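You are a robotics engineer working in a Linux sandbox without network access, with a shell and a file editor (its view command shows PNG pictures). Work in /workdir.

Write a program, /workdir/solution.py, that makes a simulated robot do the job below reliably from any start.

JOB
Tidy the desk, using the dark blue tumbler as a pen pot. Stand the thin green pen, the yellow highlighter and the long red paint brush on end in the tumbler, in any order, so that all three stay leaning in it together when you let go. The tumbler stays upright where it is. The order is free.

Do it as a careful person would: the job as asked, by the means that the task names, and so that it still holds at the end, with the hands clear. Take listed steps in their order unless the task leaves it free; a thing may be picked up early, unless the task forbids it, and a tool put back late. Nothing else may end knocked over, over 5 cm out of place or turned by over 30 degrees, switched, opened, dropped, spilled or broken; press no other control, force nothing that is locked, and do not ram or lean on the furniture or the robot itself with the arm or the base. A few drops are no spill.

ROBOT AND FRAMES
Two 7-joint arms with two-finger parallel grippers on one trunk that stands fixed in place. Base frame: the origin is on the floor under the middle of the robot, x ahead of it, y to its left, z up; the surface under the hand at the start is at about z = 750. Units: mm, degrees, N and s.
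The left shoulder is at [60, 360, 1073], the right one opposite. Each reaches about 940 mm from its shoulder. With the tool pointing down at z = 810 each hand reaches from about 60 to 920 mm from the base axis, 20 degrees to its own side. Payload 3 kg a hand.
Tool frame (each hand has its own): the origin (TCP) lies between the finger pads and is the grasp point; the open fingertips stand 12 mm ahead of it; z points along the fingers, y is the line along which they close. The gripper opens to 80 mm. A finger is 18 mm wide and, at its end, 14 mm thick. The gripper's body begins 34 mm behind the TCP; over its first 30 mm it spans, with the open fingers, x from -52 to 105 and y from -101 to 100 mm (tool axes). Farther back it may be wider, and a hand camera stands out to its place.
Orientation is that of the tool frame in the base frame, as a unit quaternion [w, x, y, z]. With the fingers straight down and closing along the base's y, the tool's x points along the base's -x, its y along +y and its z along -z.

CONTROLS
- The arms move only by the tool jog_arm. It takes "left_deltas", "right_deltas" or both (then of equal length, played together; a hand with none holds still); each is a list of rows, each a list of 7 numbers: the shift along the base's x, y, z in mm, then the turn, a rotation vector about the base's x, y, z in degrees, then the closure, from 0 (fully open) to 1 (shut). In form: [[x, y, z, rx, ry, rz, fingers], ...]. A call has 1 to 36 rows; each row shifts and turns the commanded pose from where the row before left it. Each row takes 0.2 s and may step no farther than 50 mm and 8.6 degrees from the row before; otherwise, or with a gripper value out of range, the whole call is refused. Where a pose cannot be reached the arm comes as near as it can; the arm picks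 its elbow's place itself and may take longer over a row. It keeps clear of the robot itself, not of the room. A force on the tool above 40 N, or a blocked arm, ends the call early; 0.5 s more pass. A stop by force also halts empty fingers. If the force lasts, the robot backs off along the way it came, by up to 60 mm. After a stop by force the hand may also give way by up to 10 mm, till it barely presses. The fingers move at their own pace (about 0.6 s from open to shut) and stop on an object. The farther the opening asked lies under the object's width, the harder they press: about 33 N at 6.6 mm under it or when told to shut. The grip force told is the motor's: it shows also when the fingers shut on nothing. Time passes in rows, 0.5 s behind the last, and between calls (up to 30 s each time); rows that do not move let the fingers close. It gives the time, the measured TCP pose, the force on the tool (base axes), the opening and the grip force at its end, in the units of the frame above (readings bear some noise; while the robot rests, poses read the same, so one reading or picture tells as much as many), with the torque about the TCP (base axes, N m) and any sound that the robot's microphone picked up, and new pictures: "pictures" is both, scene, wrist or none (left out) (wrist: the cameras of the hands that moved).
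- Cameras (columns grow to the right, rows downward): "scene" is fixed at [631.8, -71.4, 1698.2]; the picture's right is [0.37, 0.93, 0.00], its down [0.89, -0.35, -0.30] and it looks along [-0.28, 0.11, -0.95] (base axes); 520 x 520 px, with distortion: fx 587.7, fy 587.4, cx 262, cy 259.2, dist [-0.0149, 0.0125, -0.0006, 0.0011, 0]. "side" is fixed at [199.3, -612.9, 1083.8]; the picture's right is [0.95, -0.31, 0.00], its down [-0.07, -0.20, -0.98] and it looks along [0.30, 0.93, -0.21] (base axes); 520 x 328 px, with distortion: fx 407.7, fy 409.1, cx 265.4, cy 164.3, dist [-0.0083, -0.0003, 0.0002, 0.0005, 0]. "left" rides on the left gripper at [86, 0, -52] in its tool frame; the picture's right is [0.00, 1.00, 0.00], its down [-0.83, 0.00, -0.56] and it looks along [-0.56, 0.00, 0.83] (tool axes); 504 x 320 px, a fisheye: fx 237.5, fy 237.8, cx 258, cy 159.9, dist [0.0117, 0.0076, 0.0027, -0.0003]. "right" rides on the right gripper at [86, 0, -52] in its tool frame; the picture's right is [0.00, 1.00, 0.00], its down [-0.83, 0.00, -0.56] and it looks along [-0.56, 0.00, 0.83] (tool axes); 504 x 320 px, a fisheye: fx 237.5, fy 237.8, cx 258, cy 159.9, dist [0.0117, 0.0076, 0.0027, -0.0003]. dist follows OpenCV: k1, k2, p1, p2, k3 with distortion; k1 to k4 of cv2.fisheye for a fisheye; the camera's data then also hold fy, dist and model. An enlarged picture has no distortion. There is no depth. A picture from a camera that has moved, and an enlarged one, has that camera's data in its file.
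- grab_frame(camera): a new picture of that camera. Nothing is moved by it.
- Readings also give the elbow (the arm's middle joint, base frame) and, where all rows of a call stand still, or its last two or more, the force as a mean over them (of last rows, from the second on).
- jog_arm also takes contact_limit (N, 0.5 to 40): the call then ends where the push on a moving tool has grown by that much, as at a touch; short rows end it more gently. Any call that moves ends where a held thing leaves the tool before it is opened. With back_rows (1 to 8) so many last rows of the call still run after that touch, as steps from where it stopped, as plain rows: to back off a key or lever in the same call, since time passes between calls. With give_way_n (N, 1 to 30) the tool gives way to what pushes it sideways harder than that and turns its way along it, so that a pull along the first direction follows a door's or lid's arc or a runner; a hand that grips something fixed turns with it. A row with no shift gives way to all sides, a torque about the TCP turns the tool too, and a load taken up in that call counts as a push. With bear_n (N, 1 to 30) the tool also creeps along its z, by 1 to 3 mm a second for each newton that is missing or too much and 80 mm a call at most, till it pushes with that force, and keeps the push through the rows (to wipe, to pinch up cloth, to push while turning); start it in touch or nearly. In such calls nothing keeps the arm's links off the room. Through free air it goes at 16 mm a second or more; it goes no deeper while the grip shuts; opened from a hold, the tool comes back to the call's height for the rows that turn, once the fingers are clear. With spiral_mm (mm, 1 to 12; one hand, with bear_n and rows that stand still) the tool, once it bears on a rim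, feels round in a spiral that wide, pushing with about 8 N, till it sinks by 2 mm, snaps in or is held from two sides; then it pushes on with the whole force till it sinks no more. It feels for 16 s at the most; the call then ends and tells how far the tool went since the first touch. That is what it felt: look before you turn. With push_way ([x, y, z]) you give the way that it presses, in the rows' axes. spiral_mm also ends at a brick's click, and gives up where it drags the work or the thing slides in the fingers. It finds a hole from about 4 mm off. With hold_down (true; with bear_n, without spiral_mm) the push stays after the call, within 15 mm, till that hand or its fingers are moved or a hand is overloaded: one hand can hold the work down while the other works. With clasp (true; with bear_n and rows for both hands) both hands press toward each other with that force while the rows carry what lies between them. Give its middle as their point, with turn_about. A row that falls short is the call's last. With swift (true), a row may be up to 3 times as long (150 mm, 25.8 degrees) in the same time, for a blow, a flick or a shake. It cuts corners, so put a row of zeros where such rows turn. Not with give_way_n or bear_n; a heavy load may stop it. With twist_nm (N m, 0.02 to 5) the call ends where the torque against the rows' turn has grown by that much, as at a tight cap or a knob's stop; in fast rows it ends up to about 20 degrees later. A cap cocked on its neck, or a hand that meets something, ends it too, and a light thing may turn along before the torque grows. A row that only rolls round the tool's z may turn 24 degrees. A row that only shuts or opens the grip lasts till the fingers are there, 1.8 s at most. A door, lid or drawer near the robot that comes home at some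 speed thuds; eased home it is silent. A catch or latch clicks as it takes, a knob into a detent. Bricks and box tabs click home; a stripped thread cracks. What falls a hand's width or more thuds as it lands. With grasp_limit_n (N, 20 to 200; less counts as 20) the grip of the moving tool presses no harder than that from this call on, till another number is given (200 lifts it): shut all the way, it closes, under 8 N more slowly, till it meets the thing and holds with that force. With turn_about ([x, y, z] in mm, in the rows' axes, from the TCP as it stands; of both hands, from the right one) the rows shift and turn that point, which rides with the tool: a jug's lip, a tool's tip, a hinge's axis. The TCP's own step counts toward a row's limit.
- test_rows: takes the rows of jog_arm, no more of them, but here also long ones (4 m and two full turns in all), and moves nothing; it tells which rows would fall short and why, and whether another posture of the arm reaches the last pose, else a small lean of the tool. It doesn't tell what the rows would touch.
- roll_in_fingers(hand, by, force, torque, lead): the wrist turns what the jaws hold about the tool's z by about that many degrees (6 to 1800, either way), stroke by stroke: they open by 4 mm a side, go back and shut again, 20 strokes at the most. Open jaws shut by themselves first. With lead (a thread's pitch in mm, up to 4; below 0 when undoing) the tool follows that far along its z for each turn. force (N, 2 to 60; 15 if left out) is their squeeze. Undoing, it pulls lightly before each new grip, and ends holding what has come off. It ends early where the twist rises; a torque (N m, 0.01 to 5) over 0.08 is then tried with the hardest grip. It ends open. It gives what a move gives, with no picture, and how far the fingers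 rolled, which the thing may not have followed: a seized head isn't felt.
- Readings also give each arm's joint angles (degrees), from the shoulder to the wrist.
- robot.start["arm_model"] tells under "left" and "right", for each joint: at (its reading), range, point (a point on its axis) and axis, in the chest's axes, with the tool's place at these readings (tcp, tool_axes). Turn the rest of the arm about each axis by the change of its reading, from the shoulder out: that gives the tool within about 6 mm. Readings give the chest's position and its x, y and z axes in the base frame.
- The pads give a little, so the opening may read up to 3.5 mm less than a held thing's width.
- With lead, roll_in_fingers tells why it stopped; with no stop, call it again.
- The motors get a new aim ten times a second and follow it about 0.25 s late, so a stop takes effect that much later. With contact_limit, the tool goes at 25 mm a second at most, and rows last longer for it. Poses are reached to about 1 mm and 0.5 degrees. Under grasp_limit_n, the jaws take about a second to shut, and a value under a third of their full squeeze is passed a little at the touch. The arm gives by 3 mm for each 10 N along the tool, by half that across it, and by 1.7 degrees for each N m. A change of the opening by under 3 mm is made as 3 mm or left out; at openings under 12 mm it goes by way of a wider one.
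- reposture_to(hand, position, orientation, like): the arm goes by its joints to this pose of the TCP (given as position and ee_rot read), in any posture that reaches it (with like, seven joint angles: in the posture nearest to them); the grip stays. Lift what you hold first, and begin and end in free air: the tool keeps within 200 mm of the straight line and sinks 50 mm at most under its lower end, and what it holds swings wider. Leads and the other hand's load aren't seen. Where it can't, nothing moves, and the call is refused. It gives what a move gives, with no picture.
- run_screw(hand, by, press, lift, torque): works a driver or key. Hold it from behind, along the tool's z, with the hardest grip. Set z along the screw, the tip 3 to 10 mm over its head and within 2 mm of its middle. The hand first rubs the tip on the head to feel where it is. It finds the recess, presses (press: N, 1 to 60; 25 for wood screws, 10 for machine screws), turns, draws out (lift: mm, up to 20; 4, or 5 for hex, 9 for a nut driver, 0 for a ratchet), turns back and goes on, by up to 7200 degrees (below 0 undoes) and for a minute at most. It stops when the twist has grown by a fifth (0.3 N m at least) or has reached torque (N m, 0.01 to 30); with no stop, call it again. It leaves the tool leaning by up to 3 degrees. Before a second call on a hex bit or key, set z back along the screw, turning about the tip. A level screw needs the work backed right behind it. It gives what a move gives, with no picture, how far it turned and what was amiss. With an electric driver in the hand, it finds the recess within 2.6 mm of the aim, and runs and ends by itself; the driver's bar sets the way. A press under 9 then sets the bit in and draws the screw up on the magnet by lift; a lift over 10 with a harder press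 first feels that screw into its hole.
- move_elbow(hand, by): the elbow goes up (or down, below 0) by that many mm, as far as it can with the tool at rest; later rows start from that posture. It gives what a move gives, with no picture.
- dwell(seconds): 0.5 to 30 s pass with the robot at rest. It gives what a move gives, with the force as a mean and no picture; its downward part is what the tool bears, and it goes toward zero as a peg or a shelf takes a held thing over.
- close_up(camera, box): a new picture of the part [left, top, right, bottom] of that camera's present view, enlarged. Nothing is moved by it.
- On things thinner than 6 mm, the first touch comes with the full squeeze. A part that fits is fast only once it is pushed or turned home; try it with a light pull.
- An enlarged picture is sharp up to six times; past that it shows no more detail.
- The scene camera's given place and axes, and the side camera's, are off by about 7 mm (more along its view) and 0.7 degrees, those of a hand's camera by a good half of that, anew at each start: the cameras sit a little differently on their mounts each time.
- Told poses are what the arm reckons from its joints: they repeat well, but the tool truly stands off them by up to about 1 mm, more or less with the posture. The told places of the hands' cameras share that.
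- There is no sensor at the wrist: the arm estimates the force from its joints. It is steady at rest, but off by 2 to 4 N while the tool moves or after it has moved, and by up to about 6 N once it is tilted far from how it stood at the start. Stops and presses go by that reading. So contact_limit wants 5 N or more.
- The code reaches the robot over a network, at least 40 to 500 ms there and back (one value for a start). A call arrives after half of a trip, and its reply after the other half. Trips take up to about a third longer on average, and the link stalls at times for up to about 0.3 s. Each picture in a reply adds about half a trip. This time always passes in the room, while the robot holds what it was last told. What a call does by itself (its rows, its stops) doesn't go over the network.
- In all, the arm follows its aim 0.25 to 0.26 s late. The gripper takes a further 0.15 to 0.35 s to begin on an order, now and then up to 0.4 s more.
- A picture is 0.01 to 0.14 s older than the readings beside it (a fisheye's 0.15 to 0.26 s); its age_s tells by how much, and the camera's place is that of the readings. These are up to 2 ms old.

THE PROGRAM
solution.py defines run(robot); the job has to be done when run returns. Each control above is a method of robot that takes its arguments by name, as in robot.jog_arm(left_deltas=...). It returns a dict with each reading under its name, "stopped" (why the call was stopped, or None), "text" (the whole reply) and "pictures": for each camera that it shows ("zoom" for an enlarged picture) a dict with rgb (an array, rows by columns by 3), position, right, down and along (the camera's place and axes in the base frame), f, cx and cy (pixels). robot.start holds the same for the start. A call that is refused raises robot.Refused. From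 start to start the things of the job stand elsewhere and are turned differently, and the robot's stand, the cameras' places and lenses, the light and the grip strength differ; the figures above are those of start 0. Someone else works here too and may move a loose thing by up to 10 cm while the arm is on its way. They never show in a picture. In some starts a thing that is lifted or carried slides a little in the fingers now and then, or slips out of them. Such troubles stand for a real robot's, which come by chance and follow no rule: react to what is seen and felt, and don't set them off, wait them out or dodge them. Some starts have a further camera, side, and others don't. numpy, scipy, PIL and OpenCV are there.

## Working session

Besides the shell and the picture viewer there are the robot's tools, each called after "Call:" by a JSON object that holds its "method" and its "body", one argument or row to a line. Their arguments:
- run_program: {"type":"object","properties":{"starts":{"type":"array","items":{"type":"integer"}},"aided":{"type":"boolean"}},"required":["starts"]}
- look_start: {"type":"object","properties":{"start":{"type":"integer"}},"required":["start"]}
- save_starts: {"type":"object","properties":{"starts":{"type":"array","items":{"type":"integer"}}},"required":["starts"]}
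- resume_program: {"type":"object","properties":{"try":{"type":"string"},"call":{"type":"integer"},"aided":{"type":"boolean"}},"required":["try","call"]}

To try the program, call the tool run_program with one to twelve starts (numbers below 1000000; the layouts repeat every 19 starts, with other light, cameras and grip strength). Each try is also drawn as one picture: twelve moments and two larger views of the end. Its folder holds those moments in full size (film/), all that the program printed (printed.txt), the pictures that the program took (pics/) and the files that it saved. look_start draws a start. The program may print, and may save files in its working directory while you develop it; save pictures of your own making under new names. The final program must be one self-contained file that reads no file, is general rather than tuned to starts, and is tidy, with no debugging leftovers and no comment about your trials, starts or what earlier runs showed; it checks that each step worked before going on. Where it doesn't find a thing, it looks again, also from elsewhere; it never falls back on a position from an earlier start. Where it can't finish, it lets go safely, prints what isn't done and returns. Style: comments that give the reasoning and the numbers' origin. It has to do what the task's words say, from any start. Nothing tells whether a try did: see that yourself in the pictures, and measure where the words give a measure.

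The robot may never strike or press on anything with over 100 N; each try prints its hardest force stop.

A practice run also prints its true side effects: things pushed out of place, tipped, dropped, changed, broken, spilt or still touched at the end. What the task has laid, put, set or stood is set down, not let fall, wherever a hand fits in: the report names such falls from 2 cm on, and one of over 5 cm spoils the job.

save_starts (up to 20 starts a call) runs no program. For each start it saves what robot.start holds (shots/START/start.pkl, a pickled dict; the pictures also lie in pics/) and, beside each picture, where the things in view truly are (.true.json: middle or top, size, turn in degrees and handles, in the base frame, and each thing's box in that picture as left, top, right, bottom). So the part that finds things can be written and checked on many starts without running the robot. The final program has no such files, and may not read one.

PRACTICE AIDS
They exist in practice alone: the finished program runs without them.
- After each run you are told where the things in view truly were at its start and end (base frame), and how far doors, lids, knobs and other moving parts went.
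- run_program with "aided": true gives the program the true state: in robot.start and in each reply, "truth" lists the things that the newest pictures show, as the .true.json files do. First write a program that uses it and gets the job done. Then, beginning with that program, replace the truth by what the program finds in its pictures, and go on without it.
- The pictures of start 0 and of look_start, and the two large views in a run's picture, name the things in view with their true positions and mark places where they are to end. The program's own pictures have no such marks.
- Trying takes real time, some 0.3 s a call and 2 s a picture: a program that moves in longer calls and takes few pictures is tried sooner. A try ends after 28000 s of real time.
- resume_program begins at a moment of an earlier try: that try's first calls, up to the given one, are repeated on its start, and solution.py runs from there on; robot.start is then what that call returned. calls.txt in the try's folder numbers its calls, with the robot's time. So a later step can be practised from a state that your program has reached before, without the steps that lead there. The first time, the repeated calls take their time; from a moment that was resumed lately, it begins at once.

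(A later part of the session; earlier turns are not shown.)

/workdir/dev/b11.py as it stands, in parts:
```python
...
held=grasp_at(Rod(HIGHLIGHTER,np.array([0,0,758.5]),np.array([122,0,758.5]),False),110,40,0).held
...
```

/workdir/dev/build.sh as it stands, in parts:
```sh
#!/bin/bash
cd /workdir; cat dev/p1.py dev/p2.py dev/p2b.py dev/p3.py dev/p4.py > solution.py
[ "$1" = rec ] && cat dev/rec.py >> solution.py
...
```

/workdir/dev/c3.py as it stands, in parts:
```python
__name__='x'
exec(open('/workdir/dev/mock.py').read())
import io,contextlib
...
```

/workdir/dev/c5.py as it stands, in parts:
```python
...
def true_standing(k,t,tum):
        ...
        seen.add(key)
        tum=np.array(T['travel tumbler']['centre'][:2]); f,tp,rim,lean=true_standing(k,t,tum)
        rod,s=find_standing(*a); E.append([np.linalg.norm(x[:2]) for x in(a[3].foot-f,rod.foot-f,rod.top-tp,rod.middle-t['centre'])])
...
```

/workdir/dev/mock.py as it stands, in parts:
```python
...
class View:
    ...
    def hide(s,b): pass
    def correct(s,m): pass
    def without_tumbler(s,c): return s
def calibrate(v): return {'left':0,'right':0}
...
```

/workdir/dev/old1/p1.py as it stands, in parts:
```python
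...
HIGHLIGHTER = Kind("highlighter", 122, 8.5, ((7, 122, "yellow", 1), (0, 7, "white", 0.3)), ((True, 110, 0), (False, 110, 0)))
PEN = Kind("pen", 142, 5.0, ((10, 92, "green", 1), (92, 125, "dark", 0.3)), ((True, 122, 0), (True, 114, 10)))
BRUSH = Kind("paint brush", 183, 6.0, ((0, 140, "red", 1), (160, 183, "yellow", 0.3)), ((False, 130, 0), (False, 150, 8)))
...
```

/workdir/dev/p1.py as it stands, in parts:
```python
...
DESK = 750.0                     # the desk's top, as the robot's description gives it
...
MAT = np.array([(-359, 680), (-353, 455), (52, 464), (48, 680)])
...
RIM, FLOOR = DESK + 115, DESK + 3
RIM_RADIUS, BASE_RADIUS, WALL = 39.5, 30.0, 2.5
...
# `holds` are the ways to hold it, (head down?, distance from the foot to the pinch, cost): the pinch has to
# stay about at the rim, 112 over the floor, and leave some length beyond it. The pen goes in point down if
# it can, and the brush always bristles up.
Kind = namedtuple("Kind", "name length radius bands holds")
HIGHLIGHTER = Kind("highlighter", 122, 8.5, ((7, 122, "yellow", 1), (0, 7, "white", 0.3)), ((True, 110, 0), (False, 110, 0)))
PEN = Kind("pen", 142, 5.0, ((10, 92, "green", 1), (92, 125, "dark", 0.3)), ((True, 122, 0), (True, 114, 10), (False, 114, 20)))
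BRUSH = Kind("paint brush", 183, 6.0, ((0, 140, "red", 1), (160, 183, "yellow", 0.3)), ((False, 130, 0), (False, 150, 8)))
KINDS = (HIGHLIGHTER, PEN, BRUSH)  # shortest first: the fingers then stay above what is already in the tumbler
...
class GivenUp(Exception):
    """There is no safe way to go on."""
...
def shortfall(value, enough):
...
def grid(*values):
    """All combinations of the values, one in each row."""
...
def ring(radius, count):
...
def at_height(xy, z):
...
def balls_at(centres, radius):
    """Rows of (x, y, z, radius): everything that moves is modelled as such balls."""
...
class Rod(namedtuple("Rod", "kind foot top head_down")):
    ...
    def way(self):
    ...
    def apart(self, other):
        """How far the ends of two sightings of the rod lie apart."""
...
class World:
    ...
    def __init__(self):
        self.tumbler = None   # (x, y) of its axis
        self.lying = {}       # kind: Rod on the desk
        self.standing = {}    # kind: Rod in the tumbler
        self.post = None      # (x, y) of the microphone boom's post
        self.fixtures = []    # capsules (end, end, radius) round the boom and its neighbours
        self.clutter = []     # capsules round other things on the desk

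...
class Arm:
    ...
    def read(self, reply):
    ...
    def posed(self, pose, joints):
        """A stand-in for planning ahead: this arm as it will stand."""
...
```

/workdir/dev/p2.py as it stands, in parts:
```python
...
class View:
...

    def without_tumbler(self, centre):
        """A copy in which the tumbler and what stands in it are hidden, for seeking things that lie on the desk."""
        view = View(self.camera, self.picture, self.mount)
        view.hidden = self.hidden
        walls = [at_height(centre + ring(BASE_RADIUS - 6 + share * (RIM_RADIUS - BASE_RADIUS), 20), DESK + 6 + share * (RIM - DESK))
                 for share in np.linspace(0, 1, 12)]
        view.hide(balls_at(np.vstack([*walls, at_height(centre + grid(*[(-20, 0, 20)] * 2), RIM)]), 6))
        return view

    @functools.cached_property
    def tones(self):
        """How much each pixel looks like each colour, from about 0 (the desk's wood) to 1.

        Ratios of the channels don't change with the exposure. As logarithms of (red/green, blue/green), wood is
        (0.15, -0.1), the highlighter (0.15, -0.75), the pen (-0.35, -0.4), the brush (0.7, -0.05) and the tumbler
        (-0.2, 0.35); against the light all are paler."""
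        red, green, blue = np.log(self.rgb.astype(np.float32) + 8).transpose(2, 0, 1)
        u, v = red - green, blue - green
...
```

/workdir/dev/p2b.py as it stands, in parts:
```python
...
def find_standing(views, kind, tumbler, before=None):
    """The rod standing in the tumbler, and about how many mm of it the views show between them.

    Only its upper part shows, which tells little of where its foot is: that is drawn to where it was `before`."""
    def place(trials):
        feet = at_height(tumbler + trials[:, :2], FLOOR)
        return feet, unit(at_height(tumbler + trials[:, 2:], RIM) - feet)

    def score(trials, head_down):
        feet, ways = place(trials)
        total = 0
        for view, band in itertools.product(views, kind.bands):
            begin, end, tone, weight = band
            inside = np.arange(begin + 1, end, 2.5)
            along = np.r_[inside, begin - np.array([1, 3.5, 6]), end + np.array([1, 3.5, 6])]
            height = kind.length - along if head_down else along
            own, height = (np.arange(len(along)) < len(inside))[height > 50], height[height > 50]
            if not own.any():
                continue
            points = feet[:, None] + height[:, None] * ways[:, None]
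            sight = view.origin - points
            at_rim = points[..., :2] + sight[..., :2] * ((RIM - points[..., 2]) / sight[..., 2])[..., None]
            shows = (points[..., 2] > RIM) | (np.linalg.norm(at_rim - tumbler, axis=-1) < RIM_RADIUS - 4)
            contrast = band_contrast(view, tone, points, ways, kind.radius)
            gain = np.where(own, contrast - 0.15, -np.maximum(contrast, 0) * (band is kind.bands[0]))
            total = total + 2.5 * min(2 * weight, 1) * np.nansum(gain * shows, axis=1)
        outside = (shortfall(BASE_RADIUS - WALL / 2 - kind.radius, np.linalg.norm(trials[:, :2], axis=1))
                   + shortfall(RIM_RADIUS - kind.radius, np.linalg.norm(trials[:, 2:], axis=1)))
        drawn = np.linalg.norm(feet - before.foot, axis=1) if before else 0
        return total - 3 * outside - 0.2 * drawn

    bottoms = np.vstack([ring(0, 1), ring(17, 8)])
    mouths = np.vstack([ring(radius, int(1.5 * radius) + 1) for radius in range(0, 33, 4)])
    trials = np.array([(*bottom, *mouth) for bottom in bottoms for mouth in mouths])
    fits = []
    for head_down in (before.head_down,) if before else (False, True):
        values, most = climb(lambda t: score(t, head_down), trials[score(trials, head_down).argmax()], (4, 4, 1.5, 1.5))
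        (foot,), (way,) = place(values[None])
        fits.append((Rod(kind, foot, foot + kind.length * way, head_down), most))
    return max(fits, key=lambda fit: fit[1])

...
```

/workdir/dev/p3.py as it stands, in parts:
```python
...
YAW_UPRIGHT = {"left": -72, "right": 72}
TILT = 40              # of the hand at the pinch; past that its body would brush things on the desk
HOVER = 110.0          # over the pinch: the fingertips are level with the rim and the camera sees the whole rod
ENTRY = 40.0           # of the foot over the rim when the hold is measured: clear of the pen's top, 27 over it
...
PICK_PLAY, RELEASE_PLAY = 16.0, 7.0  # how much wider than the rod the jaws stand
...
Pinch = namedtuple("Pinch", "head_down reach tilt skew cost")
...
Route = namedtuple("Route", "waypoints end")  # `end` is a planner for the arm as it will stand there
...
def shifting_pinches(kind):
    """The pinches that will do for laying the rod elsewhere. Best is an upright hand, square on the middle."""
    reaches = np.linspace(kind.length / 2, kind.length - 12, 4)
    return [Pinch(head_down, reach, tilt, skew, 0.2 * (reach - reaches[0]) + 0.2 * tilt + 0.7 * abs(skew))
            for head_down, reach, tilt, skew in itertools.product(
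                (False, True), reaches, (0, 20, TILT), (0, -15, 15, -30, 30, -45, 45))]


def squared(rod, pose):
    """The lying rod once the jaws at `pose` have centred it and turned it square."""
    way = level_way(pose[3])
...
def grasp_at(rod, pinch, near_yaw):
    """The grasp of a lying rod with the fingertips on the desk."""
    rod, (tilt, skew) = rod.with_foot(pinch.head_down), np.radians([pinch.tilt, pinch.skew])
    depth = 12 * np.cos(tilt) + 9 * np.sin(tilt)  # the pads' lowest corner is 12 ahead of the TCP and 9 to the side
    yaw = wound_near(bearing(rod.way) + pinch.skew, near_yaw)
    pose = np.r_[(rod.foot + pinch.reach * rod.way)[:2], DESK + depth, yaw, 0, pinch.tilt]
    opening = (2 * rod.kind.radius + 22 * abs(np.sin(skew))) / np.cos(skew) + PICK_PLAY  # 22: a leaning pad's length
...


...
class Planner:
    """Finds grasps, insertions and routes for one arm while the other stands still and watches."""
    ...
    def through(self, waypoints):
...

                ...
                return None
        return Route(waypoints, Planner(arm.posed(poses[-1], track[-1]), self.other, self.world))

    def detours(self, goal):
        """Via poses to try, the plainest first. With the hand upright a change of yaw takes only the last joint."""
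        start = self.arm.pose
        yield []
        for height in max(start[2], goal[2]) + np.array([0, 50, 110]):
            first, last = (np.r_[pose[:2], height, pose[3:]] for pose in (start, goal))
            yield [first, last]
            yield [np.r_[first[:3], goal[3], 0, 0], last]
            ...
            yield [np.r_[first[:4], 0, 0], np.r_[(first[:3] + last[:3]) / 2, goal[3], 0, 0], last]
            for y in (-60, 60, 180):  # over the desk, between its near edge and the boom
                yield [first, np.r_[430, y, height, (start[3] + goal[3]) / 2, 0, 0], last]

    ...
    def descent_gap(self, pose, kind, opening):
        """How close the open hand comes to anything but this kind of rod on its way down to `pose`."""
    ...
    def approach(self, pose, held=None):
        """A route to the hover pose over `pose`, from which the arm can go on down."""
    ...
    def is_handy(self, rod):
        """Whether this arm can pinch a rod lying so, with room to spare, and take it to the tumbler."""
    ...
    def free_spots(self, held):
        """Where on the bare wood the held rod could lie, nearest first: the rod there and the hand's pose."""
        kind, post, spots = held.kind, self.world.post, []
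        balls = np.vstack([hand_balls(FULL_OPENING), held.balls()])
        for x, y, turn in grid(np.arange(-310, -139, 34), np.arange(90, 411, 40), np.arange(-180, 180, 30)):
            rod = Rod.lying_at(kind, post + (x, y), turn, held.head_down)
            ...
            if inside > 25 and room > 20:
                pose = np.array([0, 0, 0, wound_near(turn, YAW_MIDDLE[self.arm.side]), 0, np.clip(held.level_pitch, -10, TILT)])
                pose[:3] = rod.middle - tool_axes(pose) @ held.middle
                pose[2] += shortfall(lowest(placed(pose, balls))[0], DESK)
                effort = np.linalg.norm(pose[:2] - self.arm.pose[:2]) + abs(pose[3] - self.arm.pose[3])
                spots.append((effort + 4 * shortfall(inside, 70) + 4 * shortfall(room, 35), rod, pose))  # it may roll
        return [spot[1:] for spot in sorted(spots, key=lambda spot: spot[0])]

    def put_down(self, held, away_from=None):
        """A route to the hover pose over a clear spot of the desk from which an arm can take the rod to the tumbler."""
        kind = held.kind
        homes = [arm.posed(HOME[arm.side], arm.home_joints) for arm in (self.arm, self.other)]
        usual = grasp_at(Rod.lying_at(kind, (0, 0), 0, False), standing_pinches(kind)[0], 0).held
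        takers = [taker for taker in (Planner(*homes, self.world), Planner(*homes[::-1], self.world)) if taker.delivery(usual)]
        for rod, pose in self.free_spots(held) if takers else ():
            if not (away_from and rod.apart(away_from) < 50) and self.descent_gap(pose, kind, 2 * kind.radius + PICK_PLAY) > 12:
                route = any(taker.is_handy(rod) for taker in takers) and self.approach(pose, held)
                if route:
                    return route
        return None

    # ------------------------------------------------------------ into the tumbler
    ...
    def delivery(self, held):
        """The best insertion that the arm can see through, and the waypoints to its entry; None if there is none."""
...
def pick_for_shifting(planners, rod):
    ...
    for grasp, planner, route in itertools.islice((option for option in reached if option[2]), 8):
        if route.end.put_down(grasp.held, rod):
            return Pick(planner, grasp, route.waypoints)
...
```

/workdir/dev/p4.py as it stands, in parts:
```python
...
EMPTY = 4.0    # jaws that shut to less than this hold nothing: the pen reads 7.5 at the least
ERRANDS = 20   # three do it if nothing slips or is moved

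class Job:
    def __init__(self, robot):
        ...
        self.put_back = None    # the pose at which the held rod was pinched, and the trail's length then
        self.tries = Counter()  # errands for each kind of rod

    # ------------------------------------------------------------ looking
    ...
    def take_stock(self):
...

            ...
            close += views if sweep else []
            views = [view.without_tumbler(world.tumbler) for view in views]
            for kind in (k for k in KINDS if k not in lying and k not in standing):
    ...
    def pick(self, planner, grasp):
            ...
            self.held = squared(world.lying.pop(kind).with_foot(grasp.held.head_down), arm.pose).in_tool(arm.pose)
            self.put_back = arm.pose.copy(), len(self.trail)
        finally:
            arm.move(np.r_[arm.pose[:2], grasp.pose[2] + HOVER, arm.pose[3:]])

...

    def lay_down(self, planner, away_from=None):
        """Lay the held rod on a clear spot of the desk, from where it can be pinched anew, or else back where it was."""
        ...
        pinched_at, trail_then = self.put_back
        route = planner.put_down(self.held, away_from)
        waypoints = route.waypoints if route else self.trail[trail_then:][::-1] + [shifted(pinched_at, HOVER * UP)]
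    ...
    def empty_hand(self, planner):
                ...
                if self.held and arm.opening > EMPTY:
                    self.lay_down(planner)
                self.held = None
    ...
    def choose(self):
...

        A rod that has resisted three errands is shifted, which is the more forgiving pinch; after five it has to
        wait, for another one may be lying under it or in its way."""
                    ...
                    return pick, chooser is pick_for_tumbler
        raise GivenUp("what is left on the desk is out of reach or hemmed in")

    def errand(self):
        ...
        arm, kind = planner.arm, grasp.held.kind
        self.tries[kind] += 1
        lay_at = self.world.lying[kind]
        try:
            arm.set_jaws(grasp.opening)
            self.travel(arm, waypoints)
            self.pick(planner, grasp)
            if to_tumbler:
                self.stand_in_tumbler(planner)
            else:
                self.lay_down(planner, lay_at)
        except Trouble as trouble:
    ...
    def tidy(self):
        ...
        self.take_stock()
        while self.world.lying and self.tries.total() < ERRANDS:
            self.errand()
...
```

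```bash
cd /workdir; python3 - <<'E'
p='dev/p1.py'; s=open(p).read()
s=s.replace('''((True, 122, 0), (True, 114, 10), (False, 114, 20)))''','''((True, 122, 0), (True, 114, 10)))''')
s=s.replace('''The pen goes in point down if
# it can, and the brush always bristles up.''','''The pen goes in point down
# and the brush bristles up.''')
open(p,'w').write(s)

p='dev/p3.py'; s=open(p).read()
s=s.replace('''    """The pinches that will do for laying the rod elsewhere. Best is an upright hand, square on the middle."""
    reaches = np.linspace(kind.length / 2, kind.length - 12, 4)
    return [Pinch(head_down, reach, tilt, skew, 0.2 * (reach - reaches[0]) + 0.2 * tilt + 0.7 * abs(skew))
            for head_down, reach, tilt, skew in itertools.product(
                (False, True), reaches, (0, 20, TILT), (0, -15, 15, -30, 30, -45, 45))]
''','''    """The pinches that will do for laying the rod elsewhere. Best is an upright hand, square on the middle.

    Beside the tumbler only an end can be had, with the hand leaning outward and its camera on the far side."""
    middle = kind.length / 2
    places = list(itertools.product(np.linspace(middle, kind.length - 12, 4), (0, 20, TILT)))
    places += list(itertools.product(np.linspace(10, middle, 4), (BACK_TILT,)))
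    return [Pinch(head_down, reach, tilt, skew, 0.2 * abs(reach - middle) + 0.2 * max(tilt, -2 * tilt) + 0.7 * abs(skew))
            for head_down, (reach, tilt), skew in itertools.product((False, True), places, (0, -15, 15, -30, 30, -45, 45))]
''')
s=s.replace('''TILT = 40              # of the hand at the pinch; past that its body would brush things on the desk
''','''TILT, BACK_TILT = 40, -24  # of the hand at the pinch; past these its body or its camera would brush things on the desk
''')
s=s.replace("depth = 12 * np.cos(tilt) + 9 * np.sin(tilt) ","depth = 12 * np.cos(tilt) + 9 * abs(np.sin(tilt)) ")
s=s.replace('''        start = self.arm.pose
        yield []
''','''        start = self.arm.pose
        yield []
        for pose in (start, goal):  # under the boom the wrist has to stay low
            yield [np.r_[min(pose[0], HUB_X), pose[1:]]]
''')
s=s.replace('''            for y in (-60, 60, 180):  # over the desk, between its near edge and the boom
                yield [first, np.r_[430, y,''','''            for y in (-60, 60, 180):
                yield [first, np.r_[HUB_X, y,''')
s=s.replace('''HOVER = 110.0 ''','''HUB_X = 430.0          # over the desk, between its near edge and the boom
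HOVER = 110.0 ''')
s=s.replace("np.clip(held.level_pitch, -10, TILT)])","pitch])")
s=s.replace('''        kind, post, spots = held.kind, self.world.post, []
''','''        kind, post, spots = held.kind, self.world.post, []
        pitch = np.clip(held.level_pitch, BACK_TILT, TILT)
''')
s=s.replace('''                effort = np.linalg.norm(pose[:2] - self.arm.pose[:2]) + abs(pose[3] - self.arm.pose[3])
                spots.append((effort + 4 * shortfall(inside, 70) + 4 * shortfall(room, 35), rod, pose))  # it may roll
''','''                effort = np.linalg.norm(pose[:2] - self.arm.pose[:2]) + abs(pose[3] - self.arm.pose[3])
                cramped = shortfall(inside, 70) + shortfall(room, 45) + shortfall(np.hypot(x, y), 300) / 2
                spots.append((effort + 4 * cramped, rod, pose))
''')
s=s.replace('''    def put_down(self, held, away_from=None):
        """A route to the hover pose over a clear spot of the desk from which an arm can take the rod to the tumbler."""
''','''    def put_down(self, held):
        """A route to the hover pose over a clear spot of the desk from which an arm can take the rod to the tumbler.

        The rod may roll a little, so that arm has to have clearance to spare; and where it lay before will not do."""
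''')
s=s.replace('''        takers = [taker for taker in (Planner(*homes, self.world), Planner(*homes[::-1], self.world)) if taker.delivery(usual)]
        for rod, pose in self.free_spots(held) if takers else ():
            if not (away_from and rod.apart(away_from) < 50) and self.descent_gap(pose, kind, 2 * kind.radius + PICK_PLAY) > 12:
                route = any(taker.is_handy(rod) for taker in takers) and self.approach(pose, held)
                if route:
                    return route
        return None
''','''        spots = [(rod, pose) for rod, pose in self.free_spots(held)
                 if all(rod.apart(former) > 40 for former in self.world.lay_at[kind])]
        for clearance in (self.clearance + 15, self.clearance):
            takers = [Planner(*arms, self.world, clearance) for arms in (homes, homes[::-1])]
            takers = [taker for taker in takers if taker.delivery(usual)]
            for rod, pose in spots if takers else ():
                if self.descent_gap(pose, kind, 2 * kind.radius + PICK_PLAY) > 12:
                    route = any(taker.is_handy(rod) for taker in takers) and self.approach(pose, held)
                    if route:
                        return route
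        return None
''')
s=s.replace("return Route(waypoints, Planner(arm.posed(poses[-1], track[-1]), self.other, self.world))","return Route(waypoints, Planner(arm.posed(poses[-1], track[-1]), self.other, self.world, self.clearance))")
s=s.replace("if route.end.put_down(grasp.held, rod):","if route.end.put_down(grasp.held):")
open(p,'w').write(s)

p='dev/p1.py'; s=open(p).read()
s=s.replace('''        self.standing = {}    # kind: Rod in the tumbler
''','''        self.standing = {}    # kind: Rod in the tumbler
        self.lay_at = {kind: [] for kind in KINDS}  # the places from which each rod has had to be shifted
''')
open(p,'w').write(s)

p='dev/p2.py'; s=open(p).read()
a=s.index("    def without_tumbler(self"); b=s.index("    @functools.cached_property")
s=s[:a]+'''    def of_desk(self, world):
        """A copy for seeking things on the desk. It hides the tumbler's contents, and the mat's hem: that is green too."""
        view = View(self.camera, self.picture, self.mount)
        view.hidden = self.hidden
        walls = [at_height(world.tumbler + ring(radius - 6, 20), z) for radius, z in
                 np.linspace((BASE_RADIUS, DESK + 6), (RIM_RADIUS, RIM + 6), 12)]
        view.hide(balls_at(np.vstack([*walls, at_height(world.tumbler + grid(*[(-20, 0, 20)] * 2), RIM)]), 6))
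        hem = np.vstack([np.linspace(a, b, 80) for a, b in zip(MAT, MAT[1:])])
        view.hide(balls_at(at_height(world.post + hem, DESK + 2), 7))
        return view

'''+s[b:]
open(p,'w').write(s)

p='dev/p2b.py'; s=open(p).read()
s=s.replace('''        drawn = np.linalg.norm(feet - before.foot, axis=1) if before else 0
        return total - 3 * outside - 0.2 * drawn
''','''        off_rim = shortfall(np.linalg.norm(trials[:, 2:], axis=1), RIM_RADIUS - WALL - kind.radius)
        drawn = np.linalg.norm(feet - before.foot, axis=1) if before else 0
        return total - 3 * outside - 0.4 * off_rim - 0.7 * drawn
''')
s=s.replace("Only its upper part shows, which tells little of where its foot is: that is drawn to where it was `before`.","Only its upper part shows, which tells little of where its foot is. That is drawn to where it was `before`,\n    since a rod that is let go keeps its foot about in place and falls against the rim.")
s=s.replace('''    bottoms = np.vstack([ring(0, 1), ring(17, 8)])
''','''    bottoms = np.vstack([before.foot[:2] - tumbler if before else ring(0, 1), ring(17, 8)])
''')
open(p,'w').write(s)

p='dev/p4.py'; s=open(p).read()
s=s.replace("view.without_tumbler(world.tumbler)","view.of_desk(world)")
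s=s.replace("def lay_down(self, planner, away_from=None):","def lay_down(self, planner):").replace("planner.put_down(self.held, away_from)","planner.put_down(self.held)")
s=s.replace('''        lay_at = self.world.lying[kind]
''','').replace("self.lay_down(planner, lay_at)","self.lay_down(planner)")
s=s.replace('''        self.tries = Counter()  # errands for each kind of rod
''','''        self.errands = Counter()  # for each kind of rod
        self.misses = Counter()   # for each kind of rod: the errands in a row on which it was not even lifted
''')
a=s.index("        A rod that has resisted three"); b=s.index("        raise GivenUp(\"what is left")
s=s[:a]+'''        A rod that was missed twice running is shifted, which takes the more forgiving pinch. One that has cost seven
        errands has to wait, for another one may be lying under it or in its way."""
        for kind in sorted(self.world.lying, key=lambda kind: (self.errands[kind] // 7, KINDS.index(kind))):
            rod, choosers = self.world.lying[kind], [pick_for_tumbler, pick_for_shifting]
            for chooser in choosers[::-1] if self.misses[kind] % 4 >= 2 else choosers:
                if chooser is pick_for_shifting:
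                    self.world.lay_at[kind].append(rod)
                pick = chooser(self.planners, rod)
                if pick:
                    return pick, chooser is pick_for_tumbler
'''+s[b:]
s=s.replace("        self.tries[kind] += 1\n","        self.errands[kind] += 1\n        self.misses[kind] += 1\n")
s=s.replace("            self.pick(planner, grasp)\n","            self.pick(planner, grasp)\n").replace("            self.put_back = arm.pose.copy(), len(self.trail)\n","            self.put_back, self.misses[kind] = (arm.pose.copy(), len(self.trail)), 0\n")
s=s.replace("self.tries.total() < ERRANDS","self.errands.total() < ERRANDS").replace("ERRANDS = 20 ","ERRANDS = 25 ")
open(p,'w').write(s)
p='dev/mock.py'; s=open(p).read()
s=s.replace("def without_tumbler(s,c)","def of_desk(s,c)")
open(p,'w').write(s)
p='dev/c5.py'; s=open(p).read()
s=s.replace("tum=np.array(T['travel tumbler']['centre'][:2]); f,tp,rim,lean=true_standing(k,t,tum)","tum=np.array(T['travel tumbler']['centre'][:2]); ts=true_standing(k,t,tum)\n        if not ts: continue\n        f,tp,rim,lean=ts")
open(p,'w').write(s)
E
export OMP_NUM_THREADS=1 OPENBLAS_NUM_THREADS=1; python3 dev/c5.py runs/010_start{0,4,12,13} runs/008_start{2,6,18} > /tmp/c.txt & (timeout 560 python3 dev/c3.py 1 > /tmp/b.txt 2>&1; wait); cat /tmp/c.txt; grep -v " 0 of" /tmp/b.txt
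```

```text
010_start0 153 hig lean 21 foot [ -6. -11.] r13 rim [17. 23.] | release foot err [-1. -1.] top [-10. -13.] | est foot err [0. 1.] top [-1. -2.] 23
010_start0 200 pen lean 28 foot [-12. -26.] r29 rim [28. 14.] | release foot err [3. 7.] top [-30. -17.] | est foot err [6. 7.] top [ 2. -5.] 33
010_start0 247 pai lean 26 foot [-25.   9.] r26 rim [ 11. -29.] | release foot err [  8. -10.] top [-36.  16.] | est foot err [  8. -15.] top [-3.  5.] 66
010_start4 124 hig lean 17 foot [-3. -4.] r5 rim [12. 26.] | release foot err [-0.  0.] top [ -5. -13.] | est foot err [4. 9.] top [ 1. -5.] 31
010_start4 209 pen lean 28 foot [  5. -27.] r27 rim [-13.  29.] | release foot err [ 1. 18.] top [ 10. -25.] | est foot err [ 2. 17.] top [ 0. -1.] 43
010_start4 256 pai lean 24 foot [-26.  -7.] r27 rim [ 20. -24.] | release foot err [12. -0.] top [-35.  18.] | est foot err [ 9. -5.] top [-5.  3.] 73
010_start12 118 hig lean 22 foot [ -8. -15.] r16 rim [17. 23.] | release foot err [2. 1.] top [-10. -14.] | est foot err [2. 1.] top [-2. -2.] 42
010_start12 322 pen lean 22 foot [17.  7.] r19 rim [ -7. -31.] | release foot err [ 0. -7.] top [20. 14.] | est foot err [-1. -9.] top [2. 2.] 41
010_start13 140 hig lean 21 foot [-6. 12.] r14 rim [  4. -28.] | release foot err [0. 1.] top [-4. 17.] | est foot err [ 3. -5.] top [-1. -1.] 33
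010_start13 188 pen lean 29 foot [16. 27.] r31 rim [-28. -15.] | release foot err [-5. -6.] top [36. 10.] | est foot err [-6. -7.] top [-0.  6.] 44
010_start13 240 pai lean 26 foot [ 14. -20.] r25 rim [ 1. 31.] | release foot err [ 1. 13.] top [ 11. -27.] | est foot err [ 3. 14.] top [ 1. -5.] 58
008_start2 86 hig lean 21 foot [-13.   6.] r14 rim [ 23. -17.] | release foot err [ 0. -0.] top [-13.   9.] | est foot err [ 2. -2.] top [-1. -0.] 26
008_start2 282 pai lean 23 foot [20. -1.] r20 rim [-17.  26.] | release foot err [-4.  9.] top [ 29. -14.] | est foot err [-4.  8.] top [ 4. -6.] 87
008_start6 160 hig lean 20 foot [-5. 10.] r11 rim [ 18. -22.] | release foot err [1. 0.] top [-10.  10.] | est foot err [ 4. -8.] top [1. 5.] 32
008_start6 201 pen lean 26 foot [-18.  19.] r26 rim [31. -8.] | release foot err [10. -6.] top [-25.   6.] | est foot err [ 8. -4.] top [-1. -5.] 34
008_start18 138 hig lean 19 foot [ -0. -11.] r11 rim [17. 23.] | release foot err [-0. -3.] top [ -7. -17.] | est foot err [ 6. 16.] top [-0. -2.] 30
008_start18 220 pen lean 29 foot [-23. -22.] r32 rim [32.  4.] | release foot err [13. 16.] top [-27.  -6.] | est foot err [12. 15.] top [ 0. -4.] 22
008_start18 264 pai lean 26 foot [-16.  17.] r23 rim [  6. -30.] | release foot err [ 8. -1.] top [-12.  45.] | est foot err [ 2. -9.] top [-2.  4.] 60
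mean release-foot, est foot, est top, est middle [ 7.6 10.   4.1  3.8] [20.1 19.4  7.2  8.3]
11 highlighter rel post [-173.  162.] rel tumbler [-33. -36.] 132 grasps 0
11 highlighter rel post [-169.  137.] rel tumbler [-30. -62.] 125 grasps 12
layout 11 2 of 75
13 highlighter rel post [-37. 262.] rel tumbler [199. -95.] 145 grasps 0
layout 13 1 of 75
```

```bash
cd /workdir; ls; ls dev; cat dev/build.sh; wc -l dev/p*.py
```

```text
dev
m.png
m1.png
m2.png
m_left.png
m_right.png
m_scene.png
m_side.png
pics
runs
shots
solution.py
start0
tab.py
a1.py
a10.py
a11.py
a12.py
a13.py
a14.py
a15.py
a2.py
a3.py
a4.py
a5.py
a6.py
a7.py
a8.py
a9.py
b1.py
b10.py
b11.py
b12.py
b13.py
b14.py
b15.py
b2.py
b3.py
b4.py
b5.py
b6.py
b7.py
b8.py
b9.py
base.py
build.sh
c1.py
c2.py
c3.py
c4.py
c5.py
c6.py
cam.py
e1.py
e2.py
e3.py
e4.py
e5.py
kin.py
layouts.pkl
ld.py
mock.py
mont.py
mounts.pkl
old1
p1.py
p2.py
p2b.py
p3.py
p4.py
rec.py
replay.py
show.py
sim.py
state.py
tw.py
#!/bin/bash
cd /workdir; cat dev/p1.py dev/p2.py dev/p2b.py dev/p3.py dev/p4.py > solution.py
[ "$1" = rec ] && cat dev/rec.py >> solution.py
python3 -c "import ast;ast.parse(open('solution.py').read())"; wc -l solution.py
  407 dev/p1.py
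  143 dev/p2.py
  240 dev/p2b.py
  302 dev/p3.py
  343 dev/p4.py
 1435 total
```

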